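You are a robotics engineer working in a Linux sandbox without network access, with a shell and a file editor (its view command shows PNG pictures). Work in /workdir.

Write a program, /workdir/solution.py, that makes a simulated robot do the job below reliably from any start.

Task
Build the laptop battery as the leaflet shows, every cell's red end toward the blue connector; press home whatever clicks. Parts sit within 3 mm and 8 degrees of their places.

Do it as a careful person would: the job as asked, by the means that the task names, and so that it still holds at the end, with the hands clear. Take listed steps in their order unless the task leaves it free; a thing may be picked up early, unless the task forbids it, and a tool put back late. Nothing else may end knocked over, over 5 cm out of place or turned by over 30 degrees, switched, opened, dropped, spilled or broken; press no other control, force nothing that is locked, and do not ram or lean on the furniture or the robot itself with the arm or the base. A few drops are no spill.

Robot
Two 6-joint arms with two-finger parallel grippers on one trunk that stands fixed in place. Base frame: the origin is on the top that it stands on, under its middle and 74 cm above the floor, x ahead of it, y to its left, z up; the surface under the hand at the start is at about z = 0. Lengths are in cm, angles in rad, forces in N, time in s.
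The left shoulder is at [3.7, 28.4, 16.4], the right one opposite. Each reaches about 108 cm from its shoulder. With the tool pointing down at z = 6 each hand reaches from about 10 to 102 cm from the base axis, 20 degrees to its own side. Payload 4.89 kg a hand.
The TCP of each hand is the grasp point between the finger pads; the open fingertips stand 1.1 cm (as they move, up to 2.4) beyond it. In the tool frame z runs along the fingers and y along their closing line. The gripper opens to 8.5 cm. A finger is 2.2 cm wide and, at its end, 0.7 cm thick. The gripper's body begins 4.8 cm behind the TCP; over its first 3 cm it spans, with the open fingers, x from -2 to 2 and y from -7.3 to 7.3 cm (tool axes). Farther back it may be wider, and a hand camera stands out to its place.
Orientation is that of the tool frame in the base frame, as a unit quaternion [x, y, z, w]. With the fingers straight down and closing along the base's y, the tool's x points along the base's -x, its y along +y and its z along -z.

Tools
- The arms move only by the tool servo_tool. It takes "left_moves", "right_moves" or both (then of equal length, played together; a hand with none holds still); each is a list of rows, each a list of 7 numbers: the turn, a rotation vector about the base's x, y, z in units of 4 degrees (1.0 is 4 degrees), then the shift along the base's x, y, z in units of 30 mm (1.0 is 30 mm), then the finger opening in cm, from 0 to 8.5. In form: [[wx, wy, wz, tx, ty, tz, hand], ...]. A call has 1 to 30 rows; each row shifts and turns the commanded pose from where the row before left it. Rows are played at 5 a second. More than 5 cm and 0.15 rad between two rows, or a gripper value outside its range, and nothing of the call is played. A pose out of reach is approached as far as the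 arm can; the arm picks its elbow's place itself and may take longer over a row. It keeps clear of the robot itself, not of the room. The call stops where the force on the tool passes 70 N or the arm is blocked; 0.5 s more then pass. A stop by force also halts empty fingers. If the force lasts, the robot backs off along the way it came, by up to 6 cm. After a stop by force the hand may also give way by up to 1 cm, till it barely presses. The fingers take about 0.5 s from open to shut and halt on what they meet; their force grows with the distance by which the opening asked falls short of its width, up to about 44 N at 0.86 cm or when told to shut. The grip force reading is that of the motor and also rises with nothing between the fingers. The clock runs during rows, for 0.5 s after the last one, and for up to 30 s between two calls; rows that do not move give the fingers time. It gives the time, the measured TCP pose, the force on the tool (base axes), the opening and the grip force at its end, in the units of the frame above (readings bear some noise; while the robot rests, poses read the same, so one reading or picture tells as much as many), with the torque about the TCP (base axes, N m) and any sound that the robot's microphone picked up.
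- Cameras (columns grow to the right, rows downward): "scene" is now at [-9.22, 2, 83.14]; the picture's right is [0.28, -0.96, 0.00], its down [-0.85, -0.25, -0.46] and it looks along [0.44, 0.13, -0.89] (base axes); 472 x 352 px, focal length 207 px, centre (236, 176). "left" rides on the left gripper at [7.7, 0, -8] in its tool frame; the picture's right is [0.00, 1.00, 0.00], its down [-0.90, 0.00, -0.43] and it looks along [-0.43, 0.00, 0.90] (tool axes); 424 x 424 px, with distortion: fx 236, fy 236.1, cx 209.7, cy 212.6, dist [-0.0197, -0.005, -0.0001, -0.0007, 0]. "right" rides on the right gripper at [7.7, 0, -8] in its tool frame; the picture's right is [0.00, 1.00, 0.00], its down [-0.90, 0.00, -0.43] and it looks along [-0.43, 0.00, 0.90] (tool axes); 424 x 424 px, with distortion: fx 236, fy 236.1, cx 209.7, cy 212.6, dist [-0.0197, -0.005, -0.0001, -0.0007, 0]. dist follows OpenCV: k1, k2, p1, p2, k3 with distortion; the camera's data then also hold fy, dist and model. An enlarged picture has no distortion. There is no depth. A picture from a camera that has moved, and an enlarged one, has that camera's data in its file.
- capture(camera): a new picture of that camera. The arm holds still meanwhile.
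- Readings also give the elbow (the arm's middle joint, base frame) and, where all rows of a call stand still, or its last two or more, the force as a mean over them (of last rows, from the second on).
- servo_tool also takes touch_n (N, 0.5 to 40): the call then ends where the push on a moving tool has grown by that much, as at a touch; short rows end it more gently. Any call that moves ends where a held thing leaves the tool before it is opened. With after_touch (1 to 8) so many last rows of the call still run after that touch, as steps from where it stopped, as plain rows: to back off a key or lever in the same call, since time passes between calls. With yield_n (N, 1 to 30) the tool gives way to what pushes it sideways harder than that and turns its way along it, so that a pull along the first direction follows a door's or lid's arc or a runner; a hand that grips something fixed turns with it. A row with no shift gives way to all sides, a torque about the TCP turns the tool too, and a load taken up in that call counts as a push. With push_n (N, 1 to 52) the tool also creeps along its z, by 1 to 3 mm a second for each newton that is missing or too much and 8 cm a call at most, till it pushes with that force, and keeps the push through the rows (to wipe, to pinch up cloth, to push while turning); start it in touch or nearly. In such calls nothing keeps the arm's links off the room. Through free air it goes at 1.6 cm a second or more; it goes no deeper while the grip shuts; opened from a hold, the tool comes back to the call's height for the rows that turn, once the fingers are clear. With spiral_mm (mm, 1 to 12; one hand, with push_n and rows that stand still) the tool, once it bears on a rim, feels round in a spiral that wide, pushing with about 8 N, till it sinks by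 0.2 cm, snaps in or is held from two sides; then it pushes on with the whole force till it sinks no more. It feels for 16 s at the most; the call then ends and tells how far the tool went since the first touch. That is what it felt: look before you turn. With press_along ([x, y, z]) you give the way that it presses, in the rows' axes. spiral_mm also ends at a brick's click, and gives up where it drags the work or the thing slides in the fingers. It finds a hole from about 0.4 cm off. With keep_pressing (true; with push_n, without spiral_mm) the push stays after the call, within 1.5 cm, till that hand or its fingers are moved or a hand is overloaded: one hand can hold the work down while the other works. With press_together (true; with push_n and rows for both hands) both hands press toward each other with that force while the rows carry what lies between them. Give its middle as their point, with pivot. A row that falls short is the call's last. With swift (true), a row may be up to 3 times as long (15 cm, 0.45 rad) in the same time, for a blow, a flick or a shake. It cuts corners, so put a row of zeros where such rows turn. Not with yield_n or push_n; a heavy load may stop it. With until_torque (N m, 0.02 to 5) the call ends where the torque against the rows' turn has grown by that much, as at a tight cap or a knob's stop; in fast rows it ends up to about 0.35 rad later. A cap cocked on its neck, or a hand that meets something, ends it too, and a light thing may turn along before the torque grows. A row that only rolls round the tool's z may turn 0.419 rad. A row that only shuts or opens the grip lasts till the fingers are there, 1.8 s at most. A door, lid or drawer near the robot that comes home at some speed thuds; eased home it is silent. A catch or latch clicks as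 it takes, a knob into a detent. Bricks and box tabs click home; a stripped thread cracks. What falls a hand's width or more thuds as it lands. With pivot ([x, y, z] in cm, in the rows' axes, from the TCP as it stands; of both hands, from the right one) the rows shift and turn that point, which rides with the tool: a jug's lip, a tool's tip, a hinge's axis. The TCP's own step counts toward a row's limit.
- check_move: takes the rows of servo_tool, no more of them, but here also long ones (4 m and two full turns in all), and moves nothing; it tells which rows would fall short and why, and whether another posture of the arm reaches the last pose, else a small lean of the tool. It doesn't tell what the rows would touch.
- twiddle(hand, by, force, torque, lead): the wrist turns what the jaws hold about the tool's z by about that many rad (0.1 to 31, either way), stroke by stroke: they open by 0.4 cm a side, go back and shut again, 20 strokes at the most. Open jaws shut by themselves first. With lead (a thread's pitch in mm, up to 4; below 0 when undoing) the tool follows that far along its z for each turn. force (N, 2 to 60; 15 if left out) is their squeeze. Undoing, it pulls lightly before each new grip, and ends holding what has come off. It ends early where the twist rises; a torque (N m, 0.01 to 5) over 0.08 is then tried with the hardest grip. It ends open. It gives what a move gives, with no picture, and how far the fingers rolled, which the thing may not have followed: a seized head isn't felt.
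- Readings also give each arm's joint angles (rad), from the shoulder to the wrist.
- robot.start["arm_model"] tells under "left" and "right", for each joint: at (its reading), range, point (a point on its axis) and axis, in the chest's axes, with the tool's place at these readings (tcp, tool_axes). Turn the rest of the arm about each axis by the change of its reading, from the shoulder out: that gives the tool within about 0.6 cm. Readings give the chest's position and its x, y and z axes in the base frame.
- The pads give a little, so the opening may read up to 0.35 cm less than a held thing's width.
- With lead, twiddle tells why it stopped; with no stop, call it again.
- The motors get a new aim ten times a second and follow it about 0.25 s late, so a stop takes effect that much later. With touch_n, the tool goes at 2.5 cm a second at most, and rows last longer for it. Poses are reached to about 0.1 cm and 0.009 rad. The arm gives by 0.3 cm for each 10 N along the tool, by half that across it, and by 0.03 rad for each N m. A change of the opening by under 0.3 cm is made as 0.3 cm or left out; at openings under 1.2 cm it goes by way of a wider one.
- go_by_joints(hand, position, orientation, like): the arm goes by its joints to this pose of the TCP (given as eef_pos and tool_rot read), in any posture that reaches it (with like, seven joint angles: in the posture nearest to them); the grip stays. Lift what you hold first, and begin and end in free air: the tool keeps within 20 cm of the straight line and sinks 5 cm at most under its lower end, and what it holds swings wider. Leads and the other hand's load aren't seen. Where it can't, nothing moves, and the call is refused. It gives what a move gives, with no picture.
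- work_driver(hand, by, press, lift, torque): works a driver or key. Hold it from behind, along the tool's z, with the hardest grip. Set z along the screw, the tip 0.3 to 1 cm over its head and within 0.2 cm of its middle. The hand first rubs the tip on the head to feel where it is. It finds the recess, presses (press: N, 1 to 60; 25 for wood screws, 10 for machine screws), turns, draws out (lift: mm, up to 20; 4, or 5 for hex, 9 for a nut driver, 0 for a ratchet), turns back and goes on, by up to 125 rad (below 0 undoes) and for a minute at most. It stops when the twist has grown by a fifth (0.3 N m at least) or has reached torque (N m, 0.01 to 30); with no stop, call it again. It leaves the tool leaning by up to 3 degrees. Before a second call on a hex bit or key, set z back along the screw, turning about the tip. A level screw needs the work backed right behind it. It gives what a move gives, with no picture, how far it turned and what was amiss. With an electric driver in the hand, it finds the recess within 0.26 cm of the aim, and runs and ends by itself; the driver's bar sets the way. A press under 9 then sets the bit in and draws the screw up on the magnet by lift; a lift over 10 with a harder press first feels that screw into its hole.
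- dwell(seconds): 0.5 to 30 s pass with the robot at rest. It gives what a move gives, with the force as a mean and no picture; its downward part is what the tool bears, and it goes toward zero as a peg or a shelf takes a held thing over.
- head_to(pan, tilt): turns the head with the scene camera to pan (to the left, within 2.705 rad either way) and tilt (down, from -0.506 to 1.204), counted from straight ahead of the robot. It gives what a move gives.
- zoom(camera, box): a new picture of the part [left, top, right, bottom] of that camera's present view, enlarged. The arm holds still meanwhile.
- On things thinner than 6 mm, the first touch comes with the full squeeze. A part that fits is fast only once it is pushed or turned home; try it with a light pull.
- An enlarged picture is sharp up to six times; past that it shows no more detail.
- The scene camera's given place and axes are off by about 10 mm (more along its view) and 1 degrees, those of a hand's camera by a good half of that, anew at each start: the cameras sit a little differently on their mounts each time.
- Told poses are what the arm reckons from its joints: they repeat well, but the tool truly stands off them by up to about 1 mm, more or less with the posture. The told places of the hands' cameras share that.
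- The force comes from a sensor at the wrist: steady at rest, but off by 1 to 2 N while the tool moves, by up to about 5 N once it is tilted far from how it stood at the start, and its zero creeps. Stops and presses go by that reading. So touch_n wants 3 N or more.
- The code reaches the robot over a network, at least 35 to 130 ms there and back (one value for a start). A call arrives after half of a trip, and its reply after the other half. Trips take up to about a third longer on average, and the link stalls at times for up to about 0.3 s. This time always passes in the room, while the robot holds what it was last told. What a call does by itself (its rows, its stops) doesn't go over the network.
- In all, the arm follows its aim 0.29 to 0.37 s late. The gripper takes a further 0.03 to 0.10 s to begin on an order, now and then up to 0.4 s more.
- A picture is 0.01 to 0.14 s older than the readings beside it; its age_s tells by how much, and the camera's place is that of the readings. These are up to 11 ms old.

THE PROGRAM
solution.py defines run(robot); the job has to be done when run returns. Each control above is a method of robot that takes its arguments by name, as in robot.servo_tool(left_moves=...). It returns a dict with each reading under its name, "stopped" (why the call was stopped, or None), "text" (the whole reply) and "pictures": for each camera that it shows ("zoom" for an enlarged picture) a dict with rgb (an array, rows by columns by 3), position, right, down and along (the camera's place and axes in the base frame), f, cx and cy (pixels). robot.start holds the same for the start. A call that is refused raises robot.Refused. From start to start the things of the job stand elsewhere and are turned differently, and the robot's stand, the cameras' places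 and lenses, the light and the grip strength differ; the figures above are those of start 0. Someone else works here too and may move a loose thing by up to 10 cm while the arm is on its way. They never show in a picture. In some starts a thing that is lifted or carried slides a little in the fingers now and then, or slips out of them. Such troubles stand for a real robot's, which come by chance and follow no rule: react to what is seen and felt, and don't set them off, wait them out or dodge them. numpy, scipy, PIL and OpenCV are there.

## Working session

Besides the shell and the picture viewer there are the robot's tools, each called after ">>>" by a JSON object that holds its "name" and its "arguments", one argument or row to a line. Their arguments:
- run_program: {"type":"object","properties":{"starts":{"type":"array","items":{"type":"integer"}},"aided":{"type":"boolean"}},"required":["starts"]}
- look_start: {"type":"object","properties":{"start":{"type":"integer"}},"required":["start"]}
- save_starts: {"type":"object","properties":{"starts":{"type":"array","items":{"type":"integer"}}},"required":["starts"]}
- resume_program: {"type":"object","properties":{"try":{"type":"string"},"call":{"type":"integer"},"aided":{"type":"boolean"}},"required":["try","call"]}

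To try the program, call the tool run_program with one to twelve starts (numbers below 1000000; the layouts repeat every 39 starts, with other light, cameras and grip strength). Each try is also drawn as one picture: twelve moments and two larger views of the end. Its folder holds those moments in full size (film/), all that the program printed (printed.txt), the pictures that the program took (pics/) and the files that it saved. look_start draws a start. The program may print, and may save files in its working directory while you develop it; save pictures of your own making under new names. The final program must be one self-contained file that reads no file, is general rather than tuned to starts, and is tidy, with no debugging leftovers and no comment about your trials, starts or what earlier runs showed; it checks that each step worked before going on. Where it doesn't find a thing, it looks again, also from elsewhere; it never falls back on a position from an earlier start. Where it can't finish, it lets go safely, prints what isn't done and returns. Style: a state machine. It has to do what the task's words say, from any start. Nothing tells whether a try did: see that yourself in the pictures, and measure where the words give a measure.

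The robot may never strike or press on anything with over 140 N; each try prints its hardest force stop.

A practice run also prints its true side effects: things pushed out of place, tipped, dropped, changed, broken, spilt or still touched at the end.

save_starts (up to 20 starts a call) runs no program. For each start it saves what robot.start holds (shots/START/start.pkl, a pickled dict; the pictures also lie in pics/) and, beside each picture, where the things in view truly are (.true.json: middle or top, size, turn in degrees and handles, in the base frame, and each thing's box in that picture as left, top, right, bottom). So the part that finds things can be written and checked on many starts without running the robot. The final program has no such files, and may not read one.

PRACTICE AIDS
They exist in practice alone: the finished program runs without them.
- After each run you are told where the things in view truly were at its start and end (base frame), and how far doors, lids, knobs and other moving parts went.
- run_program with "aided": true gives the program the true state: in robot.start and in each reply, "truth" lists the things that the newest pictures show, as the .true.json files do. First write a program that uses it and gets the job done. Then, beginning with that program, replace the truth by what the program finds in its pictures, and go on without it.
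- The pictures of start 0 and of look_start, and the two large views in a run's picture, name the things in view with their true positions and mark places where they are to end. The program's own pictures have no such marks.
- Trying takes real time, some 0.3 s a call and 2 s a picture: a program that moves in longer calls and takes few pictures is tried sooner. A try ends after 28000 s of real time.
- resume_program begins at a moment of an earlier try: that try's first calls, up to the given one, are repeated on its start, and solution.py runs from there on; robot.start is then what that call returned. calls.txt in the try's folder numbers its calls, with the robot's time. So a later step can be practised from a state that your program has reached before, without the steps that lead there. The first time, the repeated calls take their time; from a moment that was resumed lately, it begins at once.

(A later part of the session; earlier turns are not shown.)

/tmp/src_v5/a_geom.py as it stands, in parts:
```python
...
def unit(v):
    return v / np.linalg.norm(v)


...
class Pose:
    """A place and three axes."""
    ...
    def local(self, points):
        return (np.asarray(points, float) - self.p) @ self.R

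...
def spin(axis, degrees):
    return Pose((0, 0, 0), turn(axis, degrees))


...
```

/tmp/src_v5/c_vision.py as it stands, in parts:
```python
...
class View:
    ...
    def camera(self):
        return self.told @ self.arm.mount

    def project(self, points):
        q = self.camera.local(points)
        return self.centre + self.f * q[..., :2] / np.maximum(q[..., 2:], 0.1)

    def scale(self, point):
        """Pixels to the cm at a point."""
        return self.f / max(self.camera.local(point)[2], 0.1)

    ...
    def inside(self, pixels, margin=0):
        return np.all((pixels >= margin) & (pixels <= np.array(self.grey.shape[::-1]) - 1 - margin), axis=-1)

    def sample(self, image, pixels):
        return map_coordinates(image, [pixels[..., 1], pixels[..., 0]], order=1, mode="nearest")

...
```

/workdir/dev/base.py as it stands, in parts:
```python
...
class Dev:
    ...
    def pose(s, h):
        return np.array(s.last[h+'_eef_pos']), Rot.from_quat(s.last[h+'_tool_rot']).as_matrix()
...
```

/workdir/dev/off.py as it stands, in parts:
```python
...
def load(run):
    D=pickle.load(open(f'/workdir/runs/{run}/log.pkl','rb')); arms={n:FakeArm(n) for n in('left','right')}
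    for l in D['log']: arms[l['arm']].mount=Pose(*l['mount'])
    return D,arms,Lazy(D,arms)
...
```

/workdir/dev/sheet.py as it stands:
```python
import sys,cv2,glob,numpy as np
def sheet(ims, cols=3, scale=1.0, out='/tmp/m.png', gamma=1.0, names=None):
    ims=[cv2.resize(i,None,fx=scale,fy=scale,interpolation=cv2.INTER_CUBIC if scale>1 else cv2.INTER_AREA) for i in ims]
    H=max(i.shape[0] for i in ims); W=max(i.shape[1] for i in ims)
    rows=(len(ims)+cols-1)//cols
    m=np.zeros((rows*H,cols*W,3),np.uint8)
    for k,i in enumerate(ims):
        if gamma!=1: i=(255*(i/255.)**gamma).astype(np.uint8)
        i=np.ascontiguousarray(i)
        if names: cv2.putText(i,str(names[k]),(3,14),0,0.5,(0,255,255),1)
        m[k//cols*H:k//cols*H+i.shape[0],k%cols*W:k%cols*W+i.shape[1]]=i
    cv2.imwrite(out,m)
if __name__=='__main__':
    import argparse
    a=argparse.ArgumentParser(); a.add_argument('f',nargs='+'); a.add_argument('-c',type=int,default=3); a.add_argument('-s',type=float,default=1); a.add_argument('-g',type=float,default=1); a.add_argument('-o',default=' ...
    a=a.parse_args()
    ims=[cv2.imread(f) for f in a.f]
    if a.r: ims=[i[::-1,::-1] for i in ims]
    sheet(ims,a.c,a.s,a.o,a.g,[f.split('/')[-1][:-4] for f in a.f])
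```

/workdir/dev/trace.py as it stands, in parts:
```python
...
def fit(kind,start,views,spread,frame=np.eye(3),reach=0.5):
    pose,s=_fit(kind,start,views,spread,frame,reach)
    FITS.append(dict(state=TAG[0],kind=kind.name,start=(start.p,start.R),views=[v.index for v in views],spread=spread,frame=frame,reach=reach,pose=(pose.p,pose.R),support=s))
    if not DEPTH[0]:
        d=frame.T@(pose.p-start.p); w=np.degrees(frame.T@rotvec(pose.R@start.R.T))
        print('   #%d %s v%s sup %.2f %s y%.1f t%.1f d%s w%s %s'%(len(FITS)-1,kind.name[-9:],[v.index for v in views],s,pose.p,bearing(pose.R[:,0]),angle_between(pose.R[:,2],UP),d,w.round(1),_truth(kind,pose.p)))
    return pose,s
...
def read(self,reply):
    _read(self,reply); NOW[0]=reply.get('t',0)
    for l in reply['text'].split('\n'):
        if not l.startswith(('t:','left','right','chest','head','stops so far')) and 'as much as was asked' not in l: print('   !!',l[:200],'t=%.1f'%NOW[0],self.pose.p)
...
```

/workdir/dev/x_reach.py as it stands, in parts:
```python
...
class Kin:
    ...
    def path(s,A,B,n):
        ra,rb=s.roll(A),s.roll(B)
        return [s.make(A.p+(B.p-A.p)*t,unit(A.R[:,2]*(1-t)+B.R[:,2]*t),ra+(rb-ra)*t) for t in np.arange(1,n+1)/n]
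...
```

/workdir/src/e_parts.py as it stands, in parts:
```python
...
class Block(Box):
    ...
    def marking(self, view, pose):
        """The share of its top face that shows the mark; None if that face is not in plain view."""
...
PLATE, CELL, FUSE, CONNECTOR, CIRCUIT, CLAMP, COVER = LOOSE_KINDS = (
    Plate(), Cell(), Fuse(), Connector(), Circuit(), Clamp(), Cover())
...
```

View /tmp/m.png

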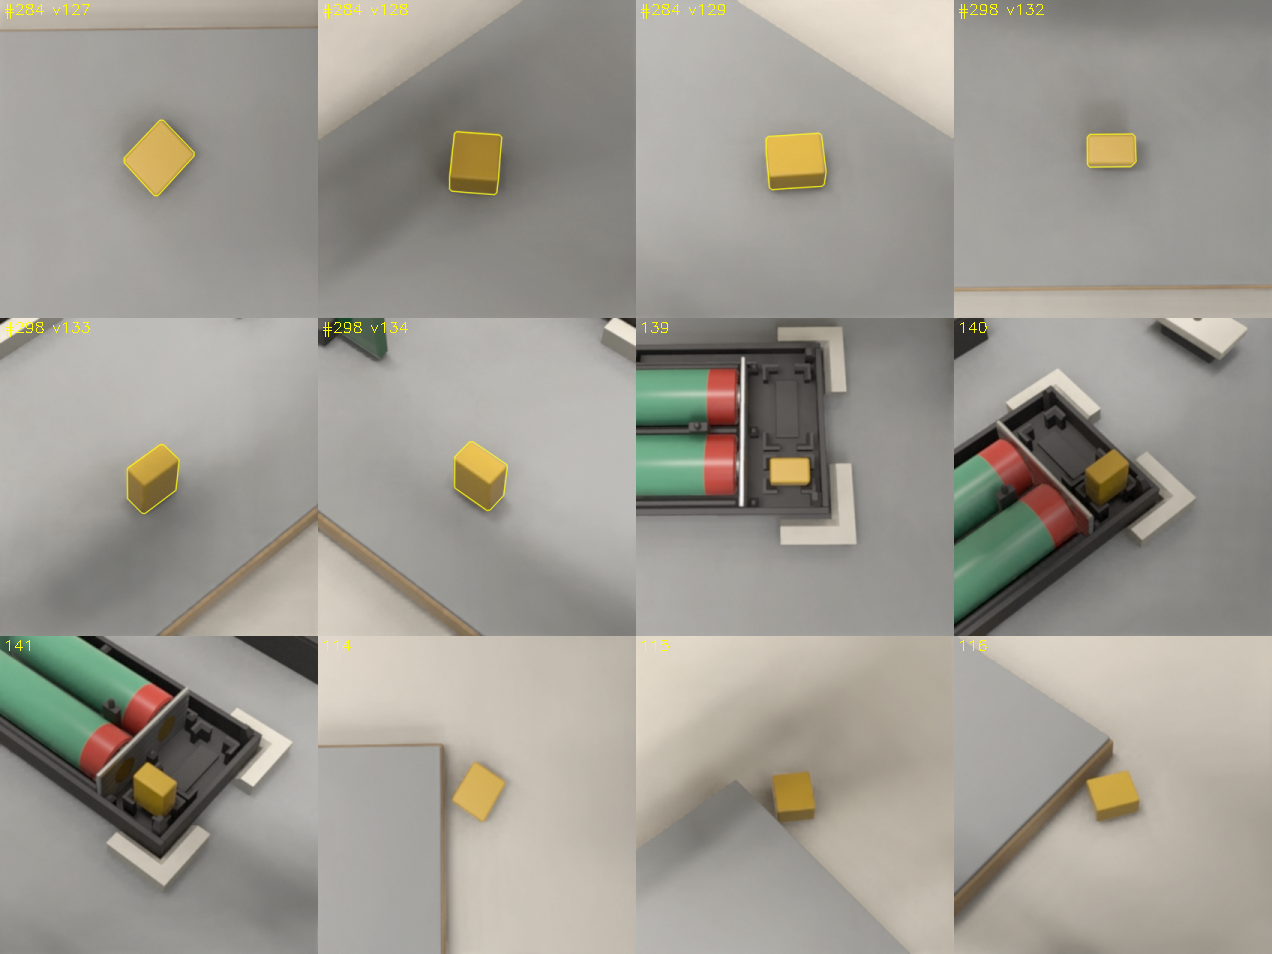

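```bash
cd /workdir && cat > /tmp/faces.py <<'E'
exec(open('/workdir/dev/off.py').read())
import glob,os
out=[]
for d in sorted(glob.glob('/workdir/runs/02[5-9]_*'))+sorted(glob.glob('/workdir/runs/01[89]_*'))+sorted(glob.glob('/workdir/runs/02[0-4]_*')):
    run=os.path.basename(d)
    if not os.path.exists(d+'/log.pkl'): continue
    try: D,arms,V=load(run)
    except Exception as e: print(run,e); continue
    groups={}
    for k,f in enumerate(D.get('fits',[])):
        if f.get('kind') in('thermal fuse','connector') and f['state']=='examine' and len(f['views'])>=2 and f.get('support',0)>0.7:
            key=(f['kind'],tuple(f['views']))
            if key not in groups or f['support']>groups[key]['support']: groups[key]=f
    for (name,vs),f in groups.items():
        K=FUSE if name=='thermal fuse' else CONNECTOR; pose=Pose(*f['pose'])
        for i in vs:
            v=V[i]; T=[t for t in v.truth if name in t['name']]
            if not T or np.linalg.norm(np.array(T[0]['centre'])-pose.p)>0.4: continue
            for end in (pose,pose@spin(X,180)):
                facing=unit(v.camera.p-end.p)@end.R[:,2]
                if facing<0.25: continue
                xs,ys=np.meshgrid(np.linspace(-0.6,0.6,48)*K.size[0],np.linspace(-0.6,0.6,48)*K.size[1])
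                px=v.project(end(np.dstack([xs,ys,0*xs+K.size[2]/2])))
                if not v.inside(px).all(): continue
                patch=np.dstack([v.sample(v.rgb[...,c],px) for c in range(3)])
                up=end.R[2,2]; t=T[0]['tilt']
                label=1 if (t<20 and up>0.8) else 0 if (t>160 and up>0.8) else -1
                out.append(dict(run=run,i=i,name=name,facing=facing,patch=patch.astype(np.float32),old=K.marking(v,end),label=label,scale=v.scale(end.p)))
    del D,V
pickle.dump(out,open('/tmp/faces.pkl','wb')); print(len(out))
E
python3 /tmp/faces.py; ls runs | wc -l; du -sh runs; df -h /workdir | tail -1
```

```text
652
77
8.5G	runs
/dev/vda        252G   10G   72G  13% /
```

```bash
cd /workdir && cat > /tmp/f2.py <<'E'
import pickle,numpy as np,cv2,sys
F=pickle.load(open('/tmp/faces.pkl','rb'))
name=sys.argv[1]
F=[f for f in F if f['name']==name and f['old'] is not None]
F.sort(key=lambda f:f['old']); print(len(F))
F=F[::max(1,len(F)//150)]
ims=[]
for f in F:
    im=cv2.resize((np.clip(f['patch'],0,1)*255).astype(np.uint8)[:,:,::-1],(72,60)); im=cv2.copyMakeBorder(im,12,0,0,2,cv2.BORDER_CONSTANT)
    cv2.putText(im,'%.2f %d f%.1f'%(f['old'],f['label'],f['facing']),(0,9),0,0.3,(255,255,255)); ims.append(im)
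C=17
while len(ims)%C: ims.append(0*ims[0])
cv2.imwrite('/tmp/m.png',np.vstack([np.hstack(ims[i:i+C]) for i in range(0,len(ims),C)]))
E
python3 /tmp/f2.py "thermal fuse"; cp /tmp/m.png /tmp/m1.png; python3 /tmp/f2.py connector
```

```text
381
253
```

View /tmp/m1.png

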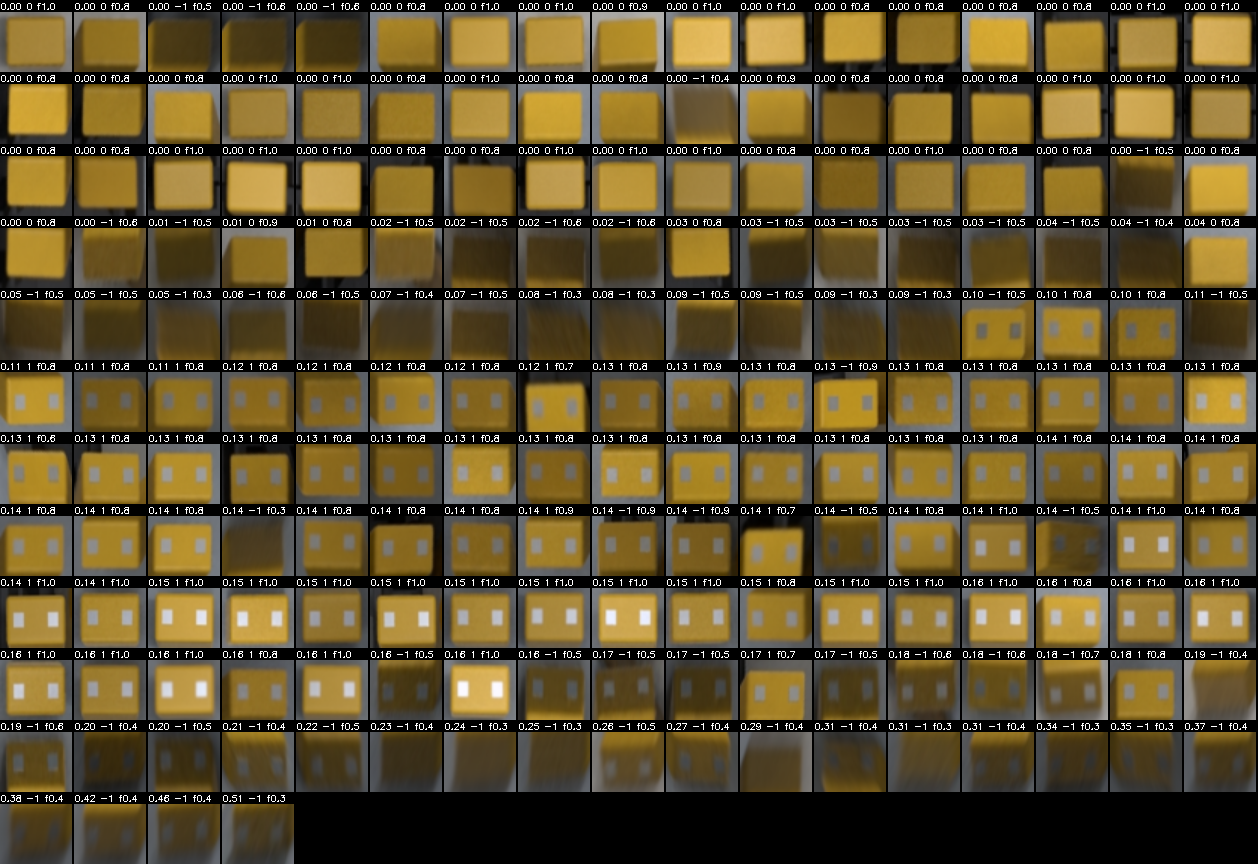

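View /tmp/m.png

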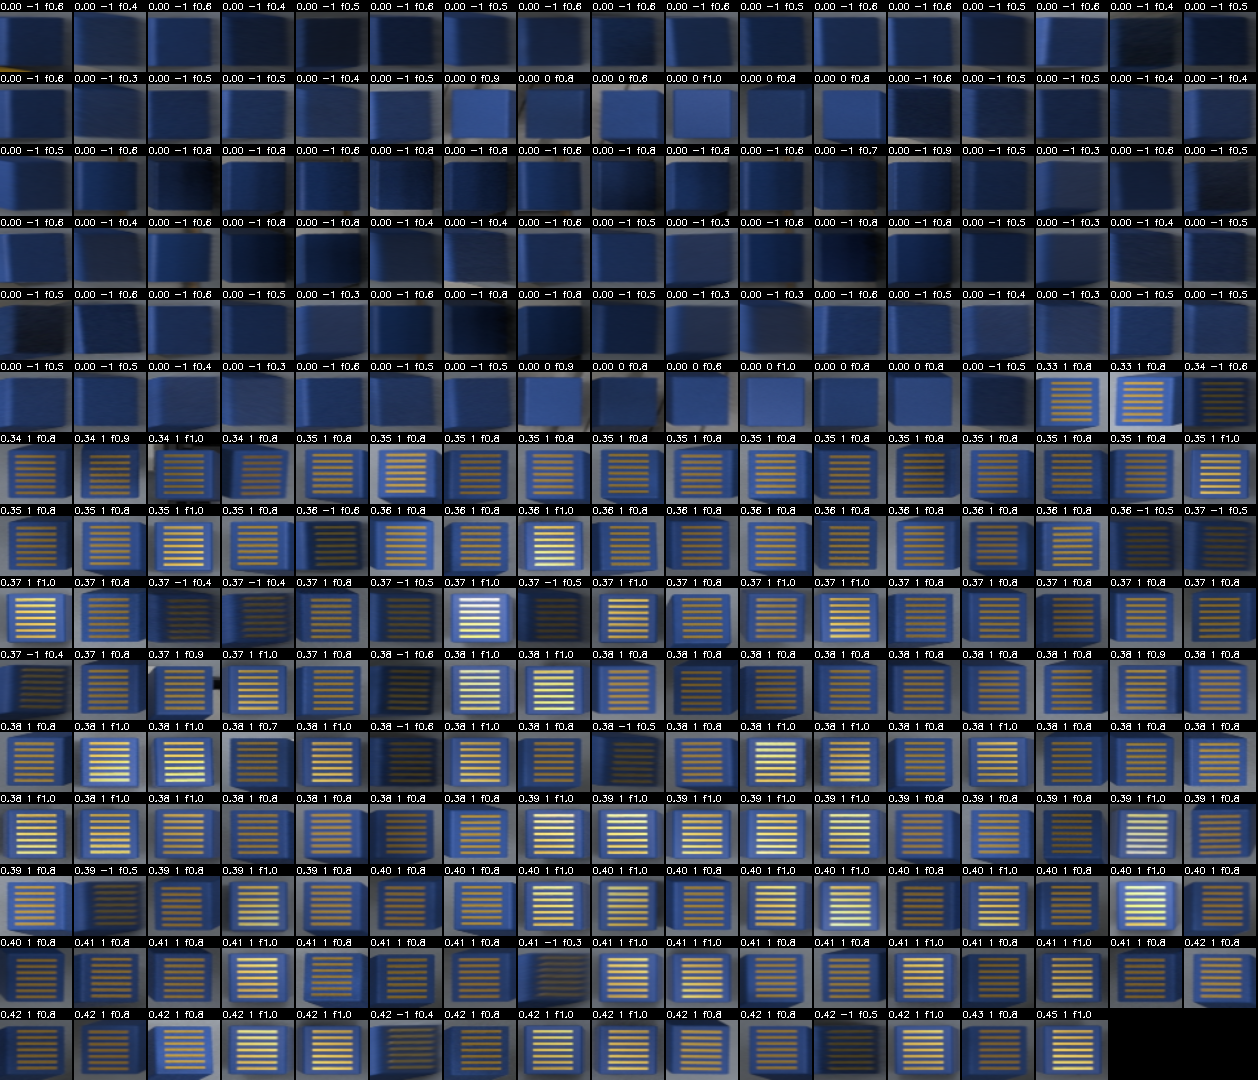

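```bash
cd /workdir && cat > /tmp/f2.py <<'E'
import pickle,numpy as np,cv2,sys
from scipy.ndimage import map_coordinates
F=pickle.load(open('/tmp/faces.pkl','rb'))
F=[f for f in F if f['name']=='thermal fuse']
m=np.mean([f['patch'][...,2]/f['patch'][...,0] for f in F if f['label']==1 and f['facing']>0.95],axis=0)
print(np.round(m[24],2), np.linspace(-.72,.72,48).round(2)); print(np.round(m[:,13],2))
def score(p):
    sat=1-p.min(2)/np.maximum(p.max(2),1e-3)
    def box(x,y):
        xs,ys=np.meshgrid(x+np.linspace(-.06,.06,3),y+np.linspace(-.06,.06,3))
        return map_coordinates(sat,[(ys/0.84+.5)*47,(xs/1.44+.5)*47],order=1).mean()
    return max(box(dx,dy)-max(box(dx-.3,dy),box(dx+.3,dy)) for dx in(-.08,0,.08) for dy in(-.1,0,.1))
for f in F: f['new']=score(f['patch'])
F.sort(key=lambda f:f['new'])
print('blank max',max(f['new'] for f in F if f['label']==0),'marked min',min(f['new'] for f in F if f['label']==1))
F=[f for f in F if f['label']==-1]
ims=[]
for f in F:
    p=f['patch']/np.percentile(f['patch'],90)*0.8
    im=cv2.resize((np.clip(p,0,1)*255).astype(np.uint8)[:,:,::-1],(72,60)); im=cv2.copyMakeBorder(im,12,0,0,2,cv2.BORDER_CONSTANT)
    cv2.putText(im,'%.2f f%.2f%s'%(f['new'],f['facing'],' N'*(f['old'] is None)),(0,9),0,0.3,(255,255,255)); ims.append(im)
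C=17
while len(ims)%C: ims.append(0*ims[0])
cv2.imwrite('/tmp/m.png',np.vstack([np.hstack(ims[i:i+C]) for i in range(0,len(ims),C)]))
E
python3 /tmp/f2.py
```

```text
[1.06 1.05 1.02 0.85 0.51 0.3  0.3  0.36 0.51 0.84 1.02 1.06 1.07 1.07
 1.05 0.94 0.63 0.4  0.34 0.34 0.34 0.34 0.34 0.34 0.34 0.34 0.34 0.34
 0.34 0.34 0.38 0.56 0.88 1.04 1.06 1.07 1.06 1.04 0.9  0.58 0.39 0.31
 0.3  0.48 0.81 1.   1.02 1.02] [-0.72 -0.69 -0.66 -0.63 -0.6  -0.57 -0.54 -0.51 -0.47 -0.44 -0.41 -0.38
 -0.35 -0.32 -0.29 -0.26 -0.23 -0.2  -0.17 -0.14 -0.11 -0.08 -0.05 -0.02
  0.02  0.05  0.08  0.11  0.14  0.17  0.2   0.23  0.26  0.29  0.32  0.35
  0.38  0.41  0.44  0.47  0.51  0.54  0.57  0.6   0.63  0.66  0.69  0.72]
[0.96 0.91 0.83 0.68 0.5  0.36 0.3  0.3  0.32 0.33 0.34 0.34 0.34 0.34
 0.36 0.4  0.5  0.65 0.82 0.96 1.03 1.06 1.06 1.07 1.07 1.07 1.06 1.02
 0.94 0.8  0.62 0.48 0.39 0.35 0.35 0.34 0.35 0.35 0.35 0.34 0.32 0.31
 0.34 0.43 0.56 0.67 0.75 0.8 ]
blank max 0.0089095235 marked min 0.4103268
```

View /tmp/m.png

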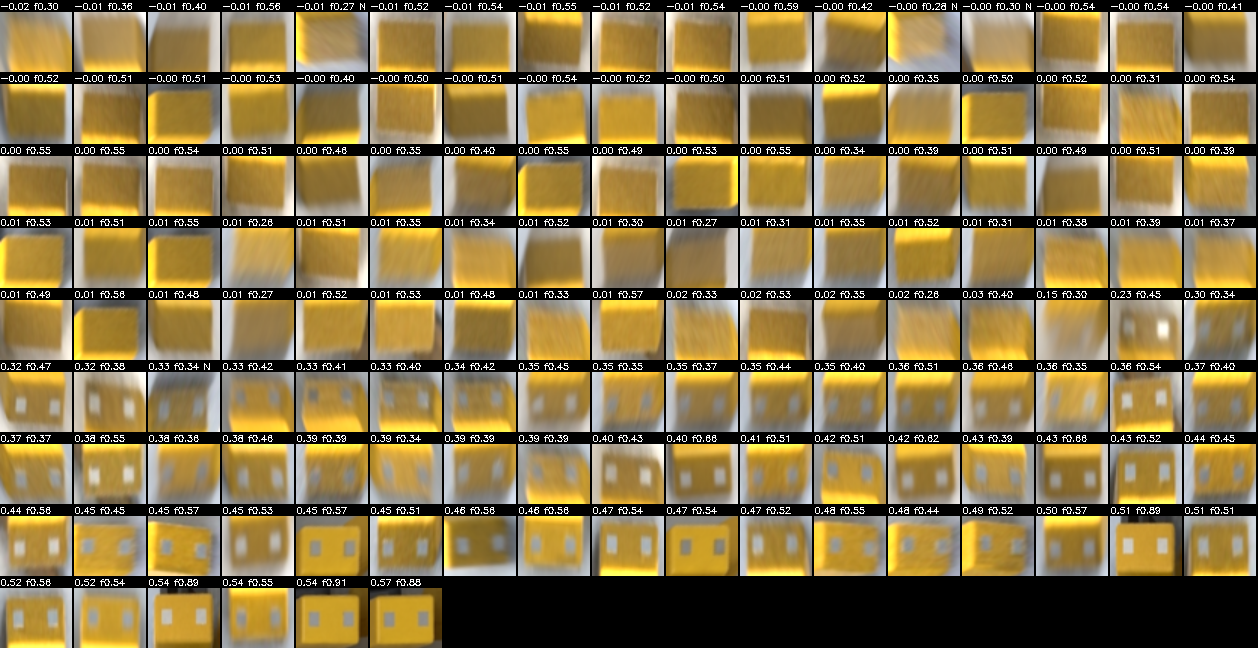

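```bash
cd /workdir && awk '/examine.*cell clamp/{f=1} f{print; n++} n>125{exit}' runs/029_start39/trace.txt | cut -c1-190 | grep -v take_in
```

```text
[examine] t=890 call=712 cell clamp [-5.78 -0.25]
   recognise ell clamp v[141, 142] #330 sup 0.95 [ 31.45 -12.45   2.01] y-82.0 t0.0 R2[-0.  0.  1.] T[31.5, -12.5, 2.0] y-82 t0
   plan right fit cost 0.0 open 2.70 roll -21 z[ 0.  0. -1.] 1.3s
[pick] t=894 call=719 
   #331 ell clamp v[143] sup 0.94 [ 31.48 -12.47   2.01] y-81.9 t0.0 d[ 0.02 -0.01 -0.  ] w[-0.  0.  0.] T[31.5, -12.5, 2.0] y-82 t0
   take w 1.59 (1.60) F [-0.2 -0.2  0.5]
[insert] t=904 call=726 
   !! stopped in row 5 (right hand): the held thing left the tool; the commanded pose is now the measured one t=906.0 [24.73 -9.91  7.37]
insert: the part slipped out of the fingers
[recover] t=906 call=728 
   feel (20,) free left [-0.02 -0.02  0.03] F [-0.1 -0.5 -0.6] w 0.6 
[examine] t=911 call=731 cell clamp [-5.78 -0.25]
   shell v144 [29.77  5.59  1.05] y-89.88 d[-0.03 -0.01] [29.8, 5.5, 2.2]
   recognise ell clamp v[146, 147] #344 sup 0.95 [27.93 -8.48  1.22] y-92.8 t0.0 R2[ 0. -0.  1.] T[28.0, -8.5, 1.2] y87 t180
   plan right move cost 10.6 open 4.50 roll 50 z[-0.  0. -1.] grounded 2.2s
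[pick] t=919 call=744 
   #345 ell clamp v[148] sup 0.66 [27.93 -8.49  1.22] y-93.1 t0.0 d[ 0.   -0.01 -0.  ] w[-0.   0.  -0.3] T[28.0, -8.5, 1.2] y87 t180
   feel (4,) touch left [ 0.   -0.03  0.24] F [ 0.4 -0.5  0.8] w 4.53 
   take w 3.39 (3.40) F [ 0.3 -0.7  5.2]
[set_aside] t=934 call=752 
   spots 84 failures 0
   feel (4,) touch left [ 0.08 -0.01  0.39] F [ 0.3 -0.3  1.4] w 3.39 
[examine] t=948 call=760 cell clamp [-5.78 -0.25]
   recognise ell clamp v[150, 151] #357 sup 0.98 [ 31.43 -17.66   2.04] y-99.8 t0.0 R2[ 0. -0.  1.] T[31.5, -17.7, 2.0] y-100 t0
   plan right fit cost 0.0 open 2.70 roll -31 z[-0.  0. -1.] 1.1s
[pick] t=950 call=767 
   #358 ell clamp v[152] sup 0.92 [ 31.46 -17.67   2.03] y-100.0 t0.0 d[ 0.03 -0.01 -0.  ] w[ 0.   0.  -0.1] T[31.5, -17.7, 2.0] y-100 t0
   take w 1.59 (1.60) F [ 0.4 -0.9  0. ]
[insert] t=961 call=774 
   #359 ell clamp v[153] sup 0.69 [29.46 11.36  5.17] y-89.8 t0.6 d[ 0. -0.  0.] w[-0.   0.3  0. ] T[29.5, 11.3, 5.2] y-90 t1
   #360 ell clamp v[153] sup 0.70 [29.46 11.36  5.12] y-89.8 t2.6 d[ 0.   -0.    0.05] w[-0.   2.4  0. ] T[29.5, 11.3, 5.2] y-90 t1
   HOLD ell clamp truth-expected (tool axes) [-0.06 -0.05  0.  ] tilt 1; taken [-0.03  0.02  0.03]
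   feel (8,) touch left [-0.03  0.    0.49] F [-0.2 -0.3  1.9] w 1.59  in shell [ 0.   -0.04  0.07]
[press] t=978 call=787 
   feel (5,) touch left [0.05 0.01 0.75] F [ 0.2 -0.7  1.3] w 0.0 
   !! heard: snap t=988.2 [29.57 11.35  5.72]
   push snaps 1 F [-3.8 -7.1 32.3] dz -0.18
   feel (5,) touch left [-0.05 -0.04  0.65] F [-0.2 -0.5  1. ] w 0.0 
   heights [-0.05] snapped True
[check] t=994 call=799 
[examine] t=994 call=799 cell clamp [ 1.08 -0.25]
   shell v154 [29.74  5.6   1.05] y-89.84 d[-0.01 -0.02] [29.8, 5.6, 2.2]
   recognise ell clamp v[156, 157] #374 sup 0.98 [ 40.36 -15.48   1.21] y-179.9 t0.0 R2[ 0. -0.  1.] T[40.4, -15.5, 1.2] y0 t180
   plan right fit cost 0.0 open 2.70 roll 70 z[-0.  0. -1.] grounded 1.2s
[pick] t=1002 call=812 
   #375 ell clamp v[158] sup 0.84 [ 40.34 -15.52   1.21] y-179.8 t0.0 d[-0.02 -0.04 -0.  ] w[-0.  -0.   0.1] T[40.4, -15.5, 1.2] y0 t180
   feel (4,) touch left [ 0.01 -0.1   0.31] F [-0.3 -0.4  1.8] w 2.67 
   take w 1.59 (1.60) F [-0.3 -0.9  5. ]
[insert] t=1016 call=820 
   #376 ell clamp v[159] sup 0.75 [29.48  4.48  5.15] y90.4 t1.1 d[-0.   -0.01  0.01] w[ 0.   0.9 -0. ] T[29.5, 4.5, 5.1] y-90 t179
   #377 ell clamp v[159] sup 0.77 [29.48  4.48  5.14] y90.4 t2.0 d[-0.   -0.01  0.02] w[ 0.   1.7 -0. ] T[29.5, 4.5, 5.1] y-90 t179
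   HOLD ell clamp truth-expected (tool axes) [-0.07 -0.01  0.07] tilt 179; taken [-0.05 -0.02  0.02]
   feel (8,) touch left [0.02 0.02 0.4 ] F [ 0.2 -1.1  1. ] w 1.59  in shell [-0.02  0.01 -0.02]
[press] t=1032 call=831 
   feel (5,) touch left [0.01 0.06 0.64] F [ 0.2 -0.6  1.2] w 0.0 
   push snaps 0 F [-6.9 -8.9 51.2] dz -0.07
   feel (5,) touch left [-0.03 -0.05  0.65] F [-0.2 -0.5  0.4] w 0.0 
   heights [-0.05] snapped False
[check] t=1051 call=846 
The cell clamp is not home.
[examine] t=1051 call=846 cell clamp [ 1.08 -0.25]
   shell v160 [29.83  5.61  1.05] y-89.91 d[-0.01  0.09] [29.9, 5.6, 2.2]
   recognise ell clamp v[162, 163] #385 sup 0.93 [29.51  4.53  3.47] y90.3 t6.7 R2[0.   0.12 0.99] T[29.6, 4.5, 3.2] y-90 t180
   plan right roll cost 3.0 open 4.50 roll 52 z[-0.    0.72 -0.69] 1.3s
[pick] t=1058 call=859 
   #386 ell clamp v[164] sup 0.78 [29.55  4.49  3.27] y90.9 t179.9 d[-0.04 -0.04 -0.01] w[-0.1 -0.   0.8] T[29.6, 4.5, 3.2] y-90 t180
   take w 3.39 (3.40) F [-0.3 -0.9  1.2]
[set_aside] t=1071 call=866 
   spots 16 failures 0
   no low route to [17.22 -5.47  6.04] clear start 2.58 goal 3.00
   no low route to [17.21 16.53  6.04] clear start 2.58 goal 3.00
   no low route to [17.95 -3.69  6.04] clear start 2.58 goal 3.00
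   feel (4,) touch left [0.08 0.1  0.38] F [-1.5 -2.1  0.6] w 3.39 
[examine] t=1090 call=886 cell clamp [ 1.08 -0.25]
   shell v166 [29.82  5.6   1.05] y-89.94 d[ 0.01 -0.02] [29.9, 5.6, 2.2]
   recognise ell clamp v[168, 169] #401 sup 0.94 [ 40.82 -19.91   1.23] y135.2 t0.0 R2[ 0. -0.  1.] T[40.9, -20.0, 1.2] y-45 t0
   plan right fit cost 0.0 open 2.70 roll 31 z[-0.  0. -1.] grounded 1.1s
[pick] t=1100 call=899 
   #402 ell clamp v[170] sup 0.00 [ 40.82 -19.91   1.23] y135.2 t0.0 d[0. 0. 0.] w[0. 0. 0.] 
pick: the cell clamp seems to have moved
[recover] t=1104 call=901 
   feel (20,) free left [-0.    0.05  0.07] F [ 0.2  0.  -0.4] w 3.27 
[examine] t=1107 call=903 cell clamp [ 1.08 -0.25]
   recognise ell clamp v[171, 172] #404 sup 0.00 [ 40.82 -19.91   1.25] y135.2 t0.0 R2[0. 0. 1.] 
The cell clamp is not where it was expected.
[search] t=1111 call=909 cell clamp [ 1.08 -0.25]
   NEW v173 cell clamp [ 37.36 -12.92   2.05] T[37.5, -12.8, 1.2] y-21 t0
[examine] t=1114 call=912 cell clamp [ 1.08 -0.25]
   recognise ell clamp v[174, 175] #417 sup 0.99 [ 37.38 -12.75   1.24] y159.5 t0.0 R2[0. 0. 1.] T[37.5, -12.8, 1.2] y-21 t0
   plan right fit cost 0.0 open 2.70 roll 44 z[-0. -0. -1.] grounded 1.3s
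[pick] t=1117 call=919 
   #418 ell clamp v[176] sup 0.87 [ 37.4  -12.77   1.24] y159.5 t0.0 d[ 0.02 -0.01 -0.  ] w[-0.  0.  0.] T[37.5, -12.8, 1.2] y-21 t0
   feel (4,) touch left [0.02 0.14 0.33] F [-0.1 -1.1  1. ] w 2.73 
   take w 1.59 (1.60) F [-1.1 -1.   2.9]
[insert] t=1131 call=928 
   #419 ell clamp v[177] sup 0.69 [29.6   4.36  5.16] y90.4 t0.7 d[-0.03 -0.01 -0.01] w[ 0.   0.8 -0.1] T[29.7, 4.3, 5.1] y-90 t1
   #420 ell clamp v[177] sup 0.72 [29.58  4.36  5.16] y90.4 t3.0 d[-0.   -0.01 -0.01] w[ 0.   3.1 -0.1] T[29.7, 4.3, 5.1] y-90 t1
   HOLD ell clamp truth-expected (tool axes) [-0.12 -0.08  0.08] tilt 1; taken [ 0.01 -0.01  0.03]
   feel (8,) touch left [-0.05  0.02  0.55] F [ 0.2 -0.3  2.2] w 1.59  in shell [-0.02 -0.04  0.13]
[press] t=1149 call=941 
   feel (5,) touch left [0.01 0.04 0.79] F [ 0.3 -0.3  1.3] w 0.0 
   !! heard: snap t=1158.8 [29.57  4.51  5.78]
   push snaps 1 F [-6.5 -8.5 34.5] dz -0.17
   feel (5,) touch left [ 0.02 -0.04  0.67] F [-0.4 -0.7  0.8] w 0.0 
   heights [-0.03] snapped True
[check] t=1165 call=953 
[examine] t=1165 call=953 cell clamp [ 7.95 -0.25]
   shell v178 [29.83  5.63  1.05] y-89.91 d[-0.03  0.01] [29.9, 5.6, 2.2]
   recognise ell clamp v[180, 181] #433 sup 0.93 [ 31.48 -22.87   2.03] y94.2 t0.0 R2[ 0. -0.  1.] T[31.5, -22.9, 2.0] y-86 t0
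   plan right fit cost 0.0 open 2.70 roll -7 z[ 0.  0. -1.] 1.0s
[pick] t=1173 call=966 
   #434 ell clamp v[182] sup 0.92 [ 31.48 -22.85   2.02] y94.1 t0.0 d[-0.    0.02 -0.  ] w[-0.   0.  -0.1] T[31.5, -22.9, 2.0] y-86 t0
   take w 1.59 (1.60) F [ 0.1 -1.3  0.8]
[insert] t=1184 call=973 
   #435 ell clamp v[183] sup 0.72 [29.57 -2.35  5.16] y90.5 t1.4 d[-0.02 -0.01 -0.  ] w[ 0.   1.  -0.1] T[29.6, -2.4, 5.1] y-90 t2
```

```bash
cd /workdir && awk '/examine.*protection board/{f=1} f{print; n++} n>48{exit}' runs/029_start49/trace.txt | cut -c1-190 | grep -v take_in;  python3 - <<'E'
import pickle
D=pickle.load(open('/workdir/runs/029_start49/log.pkl','rb'))
last=None
for i,l in enumerate(D['log']):
    t=[(t['centre'],t['tilt']) for t in l['truth'] if 'protection' in t['name']]
    if t and t!=last: print(i,l['tag'],t); last=t
D=pickle.load(open('/workdir/runs/029_start48/log.pkl','rb'))
last=None
for i,l in enumerate(D['log']):
    t=[(t['centre'],t['tilt']) for t in l['truth'] if 'clamp' in t['name']]
    if t and t!=last and i>135: print(i,l['tag'],t); last=t
E
```

```text
[examine] t=1139 call=896 protection board [-0.89  2.37]
   recognise ion board v[180, 181] #494 sup 0.81 [21.81 10.46  2.02] y90.2 t0.0 R2[0. 0. 1.] T[21.8, 10.5, 2.0] y-90 t0
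   plan right fit cost 0.0 open 1.30 roll 31 z[-0.  0. -1.] 1.0s
[pick] t=1145 call=905 
   #495 ion board v[182] sup 0.79 [21.8  10.46  2.02] y90.1 t0.0 d[-0.01 -0.    0.  ] w[ 0.  -0.  -0.1] T[21.8, 10.5, 2.0] y-90 t0
   take w 0.36 (0.30) F [-0.8 -0.3 -0.4]
[insert] t=1158 call=912 
   #496 ion board v[183] sup 0.53 [32.09 11.45  4.6 ] y90.5 t0.4 d[-0.    0.01 -0.01] w[ 0.  -0.4 -0.1] T[32.1, 11.5, 4.5] y-90 t2
   #497 ion board v[183] sup 0.57 [32.09 11.44  4.54] y90.6 t1.2 d[0.01 0.01 0.05] w[ 0.  -1.2 -0.2] T[32.1, 11.5, 4.5] y-90 t2
   HOLD ion board truth-expected (tool axes) [-0.09  0.02  0.07] tilt 2; taken [-0.04  0.02 -0.02]
   feel (4,) free left [-0.05  0.09 -0.06] F [-1.6 -0.4 -0.9] w 0.33  in shell [-0.09 -0.04  0.19]
[press] t=1176 call=926 
   feel (5,) touch left [0.06 0.02 0.68] F [-1.4  0.5  0.4] w 0.0 
   feel (5,) touch left [-0.03 -0.02  0.7 ] F [-1.7 -0.2  0.5] w 0.0 
   heights [-0.02  0.  ] snapped False
[check] t=1189 call=934 
   shell v184 [29.7  10.53  1.09] y-90.05 d[ 0.02 -0.1 ] [29.7, 10.5, 2.2]
   #499 ion board v[186] sup 0.51 [31.95 11.44  2.24] y89.9 t0.7 d[0.02 0.12 0.  ] w[ 0.7 -0.  -0. ] T[32.0, 11.5, 2.2] y-90 t9
[examine] t=1196 call=943 cell clamp [-5.78 -0.25]
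   recognise ell clamp v[187, 188] #511 sup 0.99 [31.48 -7.51  2.06] y-81.9 t0.0 R2[-0. -0.  1.] T[31.5, -7.5, 2.0] y-82 t0
   plan right fit cost 0.0 open 2.70 roll -27 z[-0.  0. -1.] 1.3s
[pick] t=1200 call=950 
   #512 ell clamp v[189] sup 0.91 [31.46 -7.51  2.06] y-81.9 t0.0 d[-0.02  0.   -0.01] w[-0.   0.   0.1] T[31.5, -7.5, 2.0] y-82 t0
   take w 1.58 (1.60) F [-0.9  0.2 -0.6]
[insert] t=1212 call=957 
   #513 ell clamp v[190] sup 0.83 [29.5  16.16  5.19] y-90.3 t1.2 d[-0.01  0.01  0.  ] w[0.  1.3 0. ] T[29.5, 16.2, 5.1] y-90 t1
   #514 ell clamp v[190] sup 0.83 [29.49 16.16  5.21] y-90.3 t1.9 d[-0.    0.01 -0.02] w[0. 2. 0.] T[29.5, 16.2, 5.1] y-90 t1
   HOLD ell clamp truth-expected (tool axes) [ 0.   -0.02  0.03] tilt 1; taken [ 0.01 -0.07 -0.06]
   feel (8,) touch left [ 0.01 -0.    0.57] F [-1.5 -0.8  0.6] w 1.58  in shell [-0.01  0.01  0.15]
[press] t=1226 call=967 
   feel (5,) touch left [0.01 0.02 0.89] F [-1.3  0.4  0. ] w 0.0 
   !! heard: snap t=1235.1 [29.47 16.3   5.89]
   push snaps 1 F [-5.1 -7.3 25.3] dz -0.19
   feel (5,) touch left [0.01 0.02 0.73] F [-1.1  0.3  0.2] w 0.0 
   heights [0.03] snapped True
[check] t=1241 call=978 
[examine] t=1241 call=978 cell clamp [ 1.08 -0.25]
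   shell v191 [29.76 10.58  1.09] y-90.05 d[-0.05  0.06] [29.8, 10.6, 2.2]
   recognise ell clamp v[193, 194] #527 sup 0.98 [ 31.47 -12.71   2.06] y80.2 t0.0 R2[0. 0. 1.] T[31.5, -12.7, 2.0] y-100 t0
   plan right fit cost 0.0 open 2.70 roll -38 z[-0.  0. -1.] 1.1s
[pick] t=1249 call=991 
   #528 ell clamp v[195] sup 0.93 [ 31.51 -12.71   2.05] y80.1 t0.0 d[ 0.04  0.   -0.  ] w[ 0.   0.  -0.1] T[31.5, -12.7, 2.0] y-100 t0
   take w 1.58 (1.60) F [-1.2  0.2 -0.7]
[insert] t=1260 call=998 
   #529 ell clamp v[196] sup 0.72 [29.45  9.43  5.18] y89.9 t1.0 d[-0.03  0.01 -0.01] w[0. 1. 0.] T[29.4, 9.4, 5.1] y-90 t1
   #530 ell clamp v[196] sup 0.73 [29.43  9.43  5.21] y89.8 t2.1 d[-0.    0.01 -0.04] w[0.  2.1 0. ] T[29.4, 9.4, 5.1] y-90 t1
0 survey [([21.8, 10.5, 2.0], 0)]
183 insert [([32.1, 11.5, 4.5], 2)]
184 check [([32.0, 11.5, 2.2], 9)]
191 examine [([32.1, 11.5, 2.2], 10)]
136 examine [([31.5, -12.5, 2.0], 0), ([31.5, -22.9, 2.0], 0)]
159 examine [([31.5, -12.5, 2.0], 0), ([31.5, -17.7, 2.0], 0), ([31.5, -22.9, 2.0], 0)]
161 pick [([31.5, -12.5, 2.0], 0), ([31.5, -22.9, 2.0], 0)]
162 insert [([29.5, 11.3, 5.2], 0), ([31.5, -22.9, 2.0], 0)]
163 examine [([29.6, 11.3, 3.2], 0), ([31.5, -22.9, 2.0], 0)]
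165 examine [([29.6, 11.3, 3.2], 0), ([31.5, -17.7, 2.0], 0), ([31.5, -22.9, 2.0], 0)]
168 insert [([29.6, 11.3, 3.2], 0), ([29.6, 4.5, 5.1], 1), ([31.5, -22.9, 2.0], 0)]
169 examine [([29.6, 11.4, 3.2], 0), ([31.5, -22.9, 2.0], 0)]
176 insert [([29.6, 11.4, 3.2], 0), ([29.5, -2.3, 5.2], 1)]
177 inspect [([29.6, 11.4, 3.2], 0), ([29.6, -2.4, 3.2], 0)]
181 examine [([29.6, 11.4, 3.2], 0), ([29.6, 4.5, 3.2], 0), ([29.6, -2.4, 3.2], 0)]
187 insert [([29.6, 11.4, 3.2], 0), ([29.6, -2.4, 3.2], 0)]
```

```bash
cd /workdir && cat > /tmp/c.py <<'E'
exec(open('/workdir/dev/off.py').read())
import glob,os
ims=[];names=[]
for d in sorted(glob.glob('/workdir/runs/029_*')):
    run=os.path.basename(d); D,arms,V=load(run)
    for k,f in enumerate(D['fits']):
        if f['state']=='check' and f['kind']=='protection board':
            v=V[f['views'][0]]; seat=Pose(*f['start']); pose=Pose(*f['pose']); T=[t for t in v.truth if 'protection' in t['name']]
            print(run,k,v.index,'off',seat.local(pose.p),'cam',seat.local(v.camera.p),'sup %.2f'%f['support'],T and (T[0]['centre'],T[0]['tilt']))
            xs,ys=np.meshgrid(np.linspace(-7,7,560),np.linspace(-1,1,80)); s=np.sign(seat.R[0,1])
            px=v.project(seat(np.dstack([xs,ys*s,0*xs+0.95])))
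            im=np.dstack([v.sample(v.rgb[...,c],px) for c in (2,1,0)]); im=(np.clip(im,0,1)**0.7*255).astype(np.uint8)
            im[[34,46],::8]=(0,255,255); cv2.putText(im,run[-2:]+' t%s'%(T and T[0]['tilt']),(0,10),0,0.4,(0,255,255)); ims.append(im)
    del D,V
if len(ims)%2: ims.append(0*ims[0])
cv2.imwrite('/tmp/m.png',np.vstack([np.hstack(ims[i:i+2]) for i in range(0,len(ims),2)]))
E
python3 /tmp/c.py; sed -n 110,207p src/c_vision.py
```

```text
029_start39 317 140 off [-0.06 -0.02  0.  ] cam [ 0.11 -1.24 19.25] sup 0.73 ([32.2, 6.5, 2.2], 0)
029_start40 317 146 off [-0.01  0.25  0.  ] cam [-0.33 -0.78 18.74] sup 0.67 ([32.2, 6.5, 2.2], 9)
029_start40 319 149 off [-0.02  0.03  0.  ] cam [-0.36 -0.81 18.79] sup 0.82 ([32.1, 6.5, 2.2], 0)
029_start41 344 159 off [-0.   -0.05  0.  ] cam [-0.42  0.26 18.17] sup 0.55 ([32.2, 6.4, 2.1], 0)
029_start43 325 147 off [ 0.04 -0.09  0.  ] cam [-0.13  1.98 19.05] sup 0.92 ([37.2, 11.5, 2.2], 0)
029_start46 282 134 off [-0.06 -0.05  0.  ] cam [ 0.87  0.55 18.18] sup 0.69 ([37.2, 6.4, 2.2], 0)
029_start48 337 156 off [-0.01  0.03  0.  ] cam [ 0.26  0.87 19.52] sup 0.79 ([32.2, 6.4, 2.2], 0)
029_start49 499 186 off [0.02 0.12 0.  ] cam [-0.06  0.83 19.02] sup 0.51 ([32.0, 11.5, 2.2], 9)
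029_start51 303 146 off [-0.03 -0.06  0.  ] cam [ 0.3   0.24 20.04] sup 0.55 ([37.3, 11.4, 2.2], 0)
029_start54 318 140 off [ 0.02 -0.02  0.  ] cam [ 0.01  1.04 18.12] sup 0.86 ([37.2, 16.5, 2.2], 0)
029_start56 398 170 off [-0.01 -0.22  0.  ] cam [-0.26  0.49 17.98] sup 0.55 ([32.2, 6.4, 2.2], 8)
029_start56 400 173 off [-0.03  0.08  0.  ] cam [-0.18  0.42 18.03] sup 0.59 ([32.1, 6.4, 2.2], 0)
029_start57 439 196 off [-0.06 -0.01  0.  ] cam [ 0.77  0.3  18.69] sup 0.45 ([37.2, 11.4, 2.1], 0)
        """Spots on the outline of a convex body, their outward normals, and where the picture has its edge."""
        pixels = self.project(pose(points))
        order = ConvexHull(pixels, qhull_options="QJ").vertices
        nexts = np.roll(order, -1)
        sides = pixels[nexts] - pixels[order]
        lengths = np.maximum(np.linalg.norm(sides, axis=1), 1e-9)
        counts = np.round(lengths / max(5, lengths.sum() / 110)).astype(int)
        counts = np.maximum(counts, (5 if len(order) <= 6 else 1) * (lengths > 2))
        index = np.repeat(np.arange(len(order)), counts)
        share = np.concatenate([np.linspace(0, 1, n + 2)[1:-1] for n in counts])[:, None]
        spots = points[order[index]] * (1 - share) + points[nexts[index]] * share
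        normals = sides[index][:, ::-1] * (1, -1) / lengths[index][:, None]
        pixels = self.project(pose(spots))
        shown = self.inside(pixels, 4) & (self.sample(self.blind, pixels) < 0.5)
        spots, normals, pixels = spots[shown], normals[shown], pixels[shown]
        if not len(spots):
            return spots, normals, pixels, np.zeros(0, bool)
        span = max(2.0, reach * self.scale(pose.p))
        band = int(np.clip(span / 2, 4, 8))
        offsets = np.arange(-int(2 * span) - band, int(2 * span) + band + 1) / 2
        sums = np.cumsum(self.sample(self.tint(tint), pixels[:, None] + offsets[:, None] * normals[:, None]), axis=1)
        steps = (2 * sums[:, band:-band] - sums[:, :-2 * band] - sums[:, 2 * band:]) / band
        steps = sign * steps if sign else np.abs(steps)
        offsets = offsets[band:-band] + 0.25
        best = np.argmax(steps * (1 - 0.35 * (offsets / span) ** 2), axis=1)
        peak = steps[np.arange(len(best)), best]
        near = np.abs(offsets - offsets[best][:, None]) <= band / 2
        weights = np.maximum(steps - 0.6 * peak[:, None], 0) * near + 1e-9 * near
        shift = (weights * offsets).sum(axis=1) / weights.sum(axis=1)
        return spots, normals, pixels + shift[:, None] * normals, peak > 0.25


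LEVEL = vec(0.5, 0.5, 0.02, 0.1, 0.1, 10)


def fit(kind, start, views, spread, frame=np.eye(3), reach=0.5):
    """Moves a model till its outline lies on the edges in the views; gives the pose and the share of the outline found.

    spread tells how far the pose may be from start: in cm along, and in degrees about, the axes of frame.
    """
    spread = np.concatenate([spread[:3], np.radians(spread[3:])])
    delta, support = np.zeros(6), 0.0

    def moved(d):
        return Pose(start.p + frame @ d[:3], Rotation.from_rotvec(frame @ d[3:]).as_matrix() @ start.R)

    for span in (reach, reach, reach / 2, max(reach / 4, 0.08), 0.07):
        pose = moved(delta)
        matches = [(view, *view.edges(points, pose, tint, sign, span))
                   for view in views for points, tint, sign in kind.outlines(view, pose)]
        matches = [m for m in matches if len(m[1])]
        if not matches:
            return start, 0.0
        found = np.concatenate([m[4] for m in matches])
        grain = np.concatenate([np.full(len(m[1]), np.hypot(0.012, 0.5 / m[0].scale(pose.p))) for m in matches])

        def misses(d):
            at = moved(d)
            return np.concatenate([((view.project(at(spots)) - edge) * normals).sum(axis=1) / view.scale(pose.p)
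                                   for view, spots, normals, edge, _ in matches])

        for _ in range(4):
            miss = misses(delta)
            slopes = np.column_stack([(misses(delta + 1e-4 * e) - miss) / 1e-4 for e in np.eye(6)])
            weight = found / (1 + (miss / np.maximum(span / 3, grain)) ** 2) / (8 * grain ** 2)
            normal = slopes.T @ (slopes * weight[:, None]) + np.diag(spread ** -2.0)
            delta = delta - np.linalg.solve(normal, slopes.T @ (weight * miss) + delta / spread ** 2)
        support = np.sum(found * np.exp(-(misses(delta) / (0.03 + 2 * grain)) ** 2)) / max(len(found), 12)
    return moved(delta), support


def outline_merit(view, plane, outline):
    """How well a line of points in the x, y plane of a pose runs along edges in a view, give or take a little shift."""
    shifts = np.array(list(product(np.arange(-10, 11) * 0.015, repeat=2)))
    channels, total = cv2.split(np.log(view.rgb + 0.03)), 0
    for a, b in zip(outline, outline[1:]):
        spots = np.linspace(a, b, round(np.linalg.norm(b - a) / 0.02))[1:-1] + shifts[:, None]
        step = 0.025 * unit(vec(b[1] - a[1], a[0] - b[0]))
        inner, outer = (view.project(plane.p + (spots + side * step) @ plane.R[:, :2].T) for side in (1, -1))
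        contrast = np.linalg.norm([view.sample(channel, inner) - view.sample(channel, outer) for channel in channels], axis=0)
        total = total + np.sqrt(contrast).sum(axis=1)
    return total.max()


def triangulate(view_a, pixels_a, view_b, pixels_b):
    """Where the rays through matched pixels meet, and by how much they miss each other."""
    a, b = view_a.rays(pixels_a), view_b.rays(pixels_b)
    gap = view_b.camera.p - view_a.camera.p
    across = np.cross(a, b)
    square = (across ** 2).sum(axis=1)
    along = (np.cross(gap, b) * across).sum(axis=1) / square
    return view_a.camera.p + a * along[:, None], np.abs(across @ gap) / np.sqrt(square)


def rectangle(outline):
    """Middle, length, width and heading of the smallest rectangle round a level outline."""
    (x, y), (a, b), heading = cv2.minAreaRect(outline[:, :2].astype(np.float32))
    return vec(x, y, outline[0, 2]), max(a, b), min(a, b), heading if a >= b else heading + 90
```

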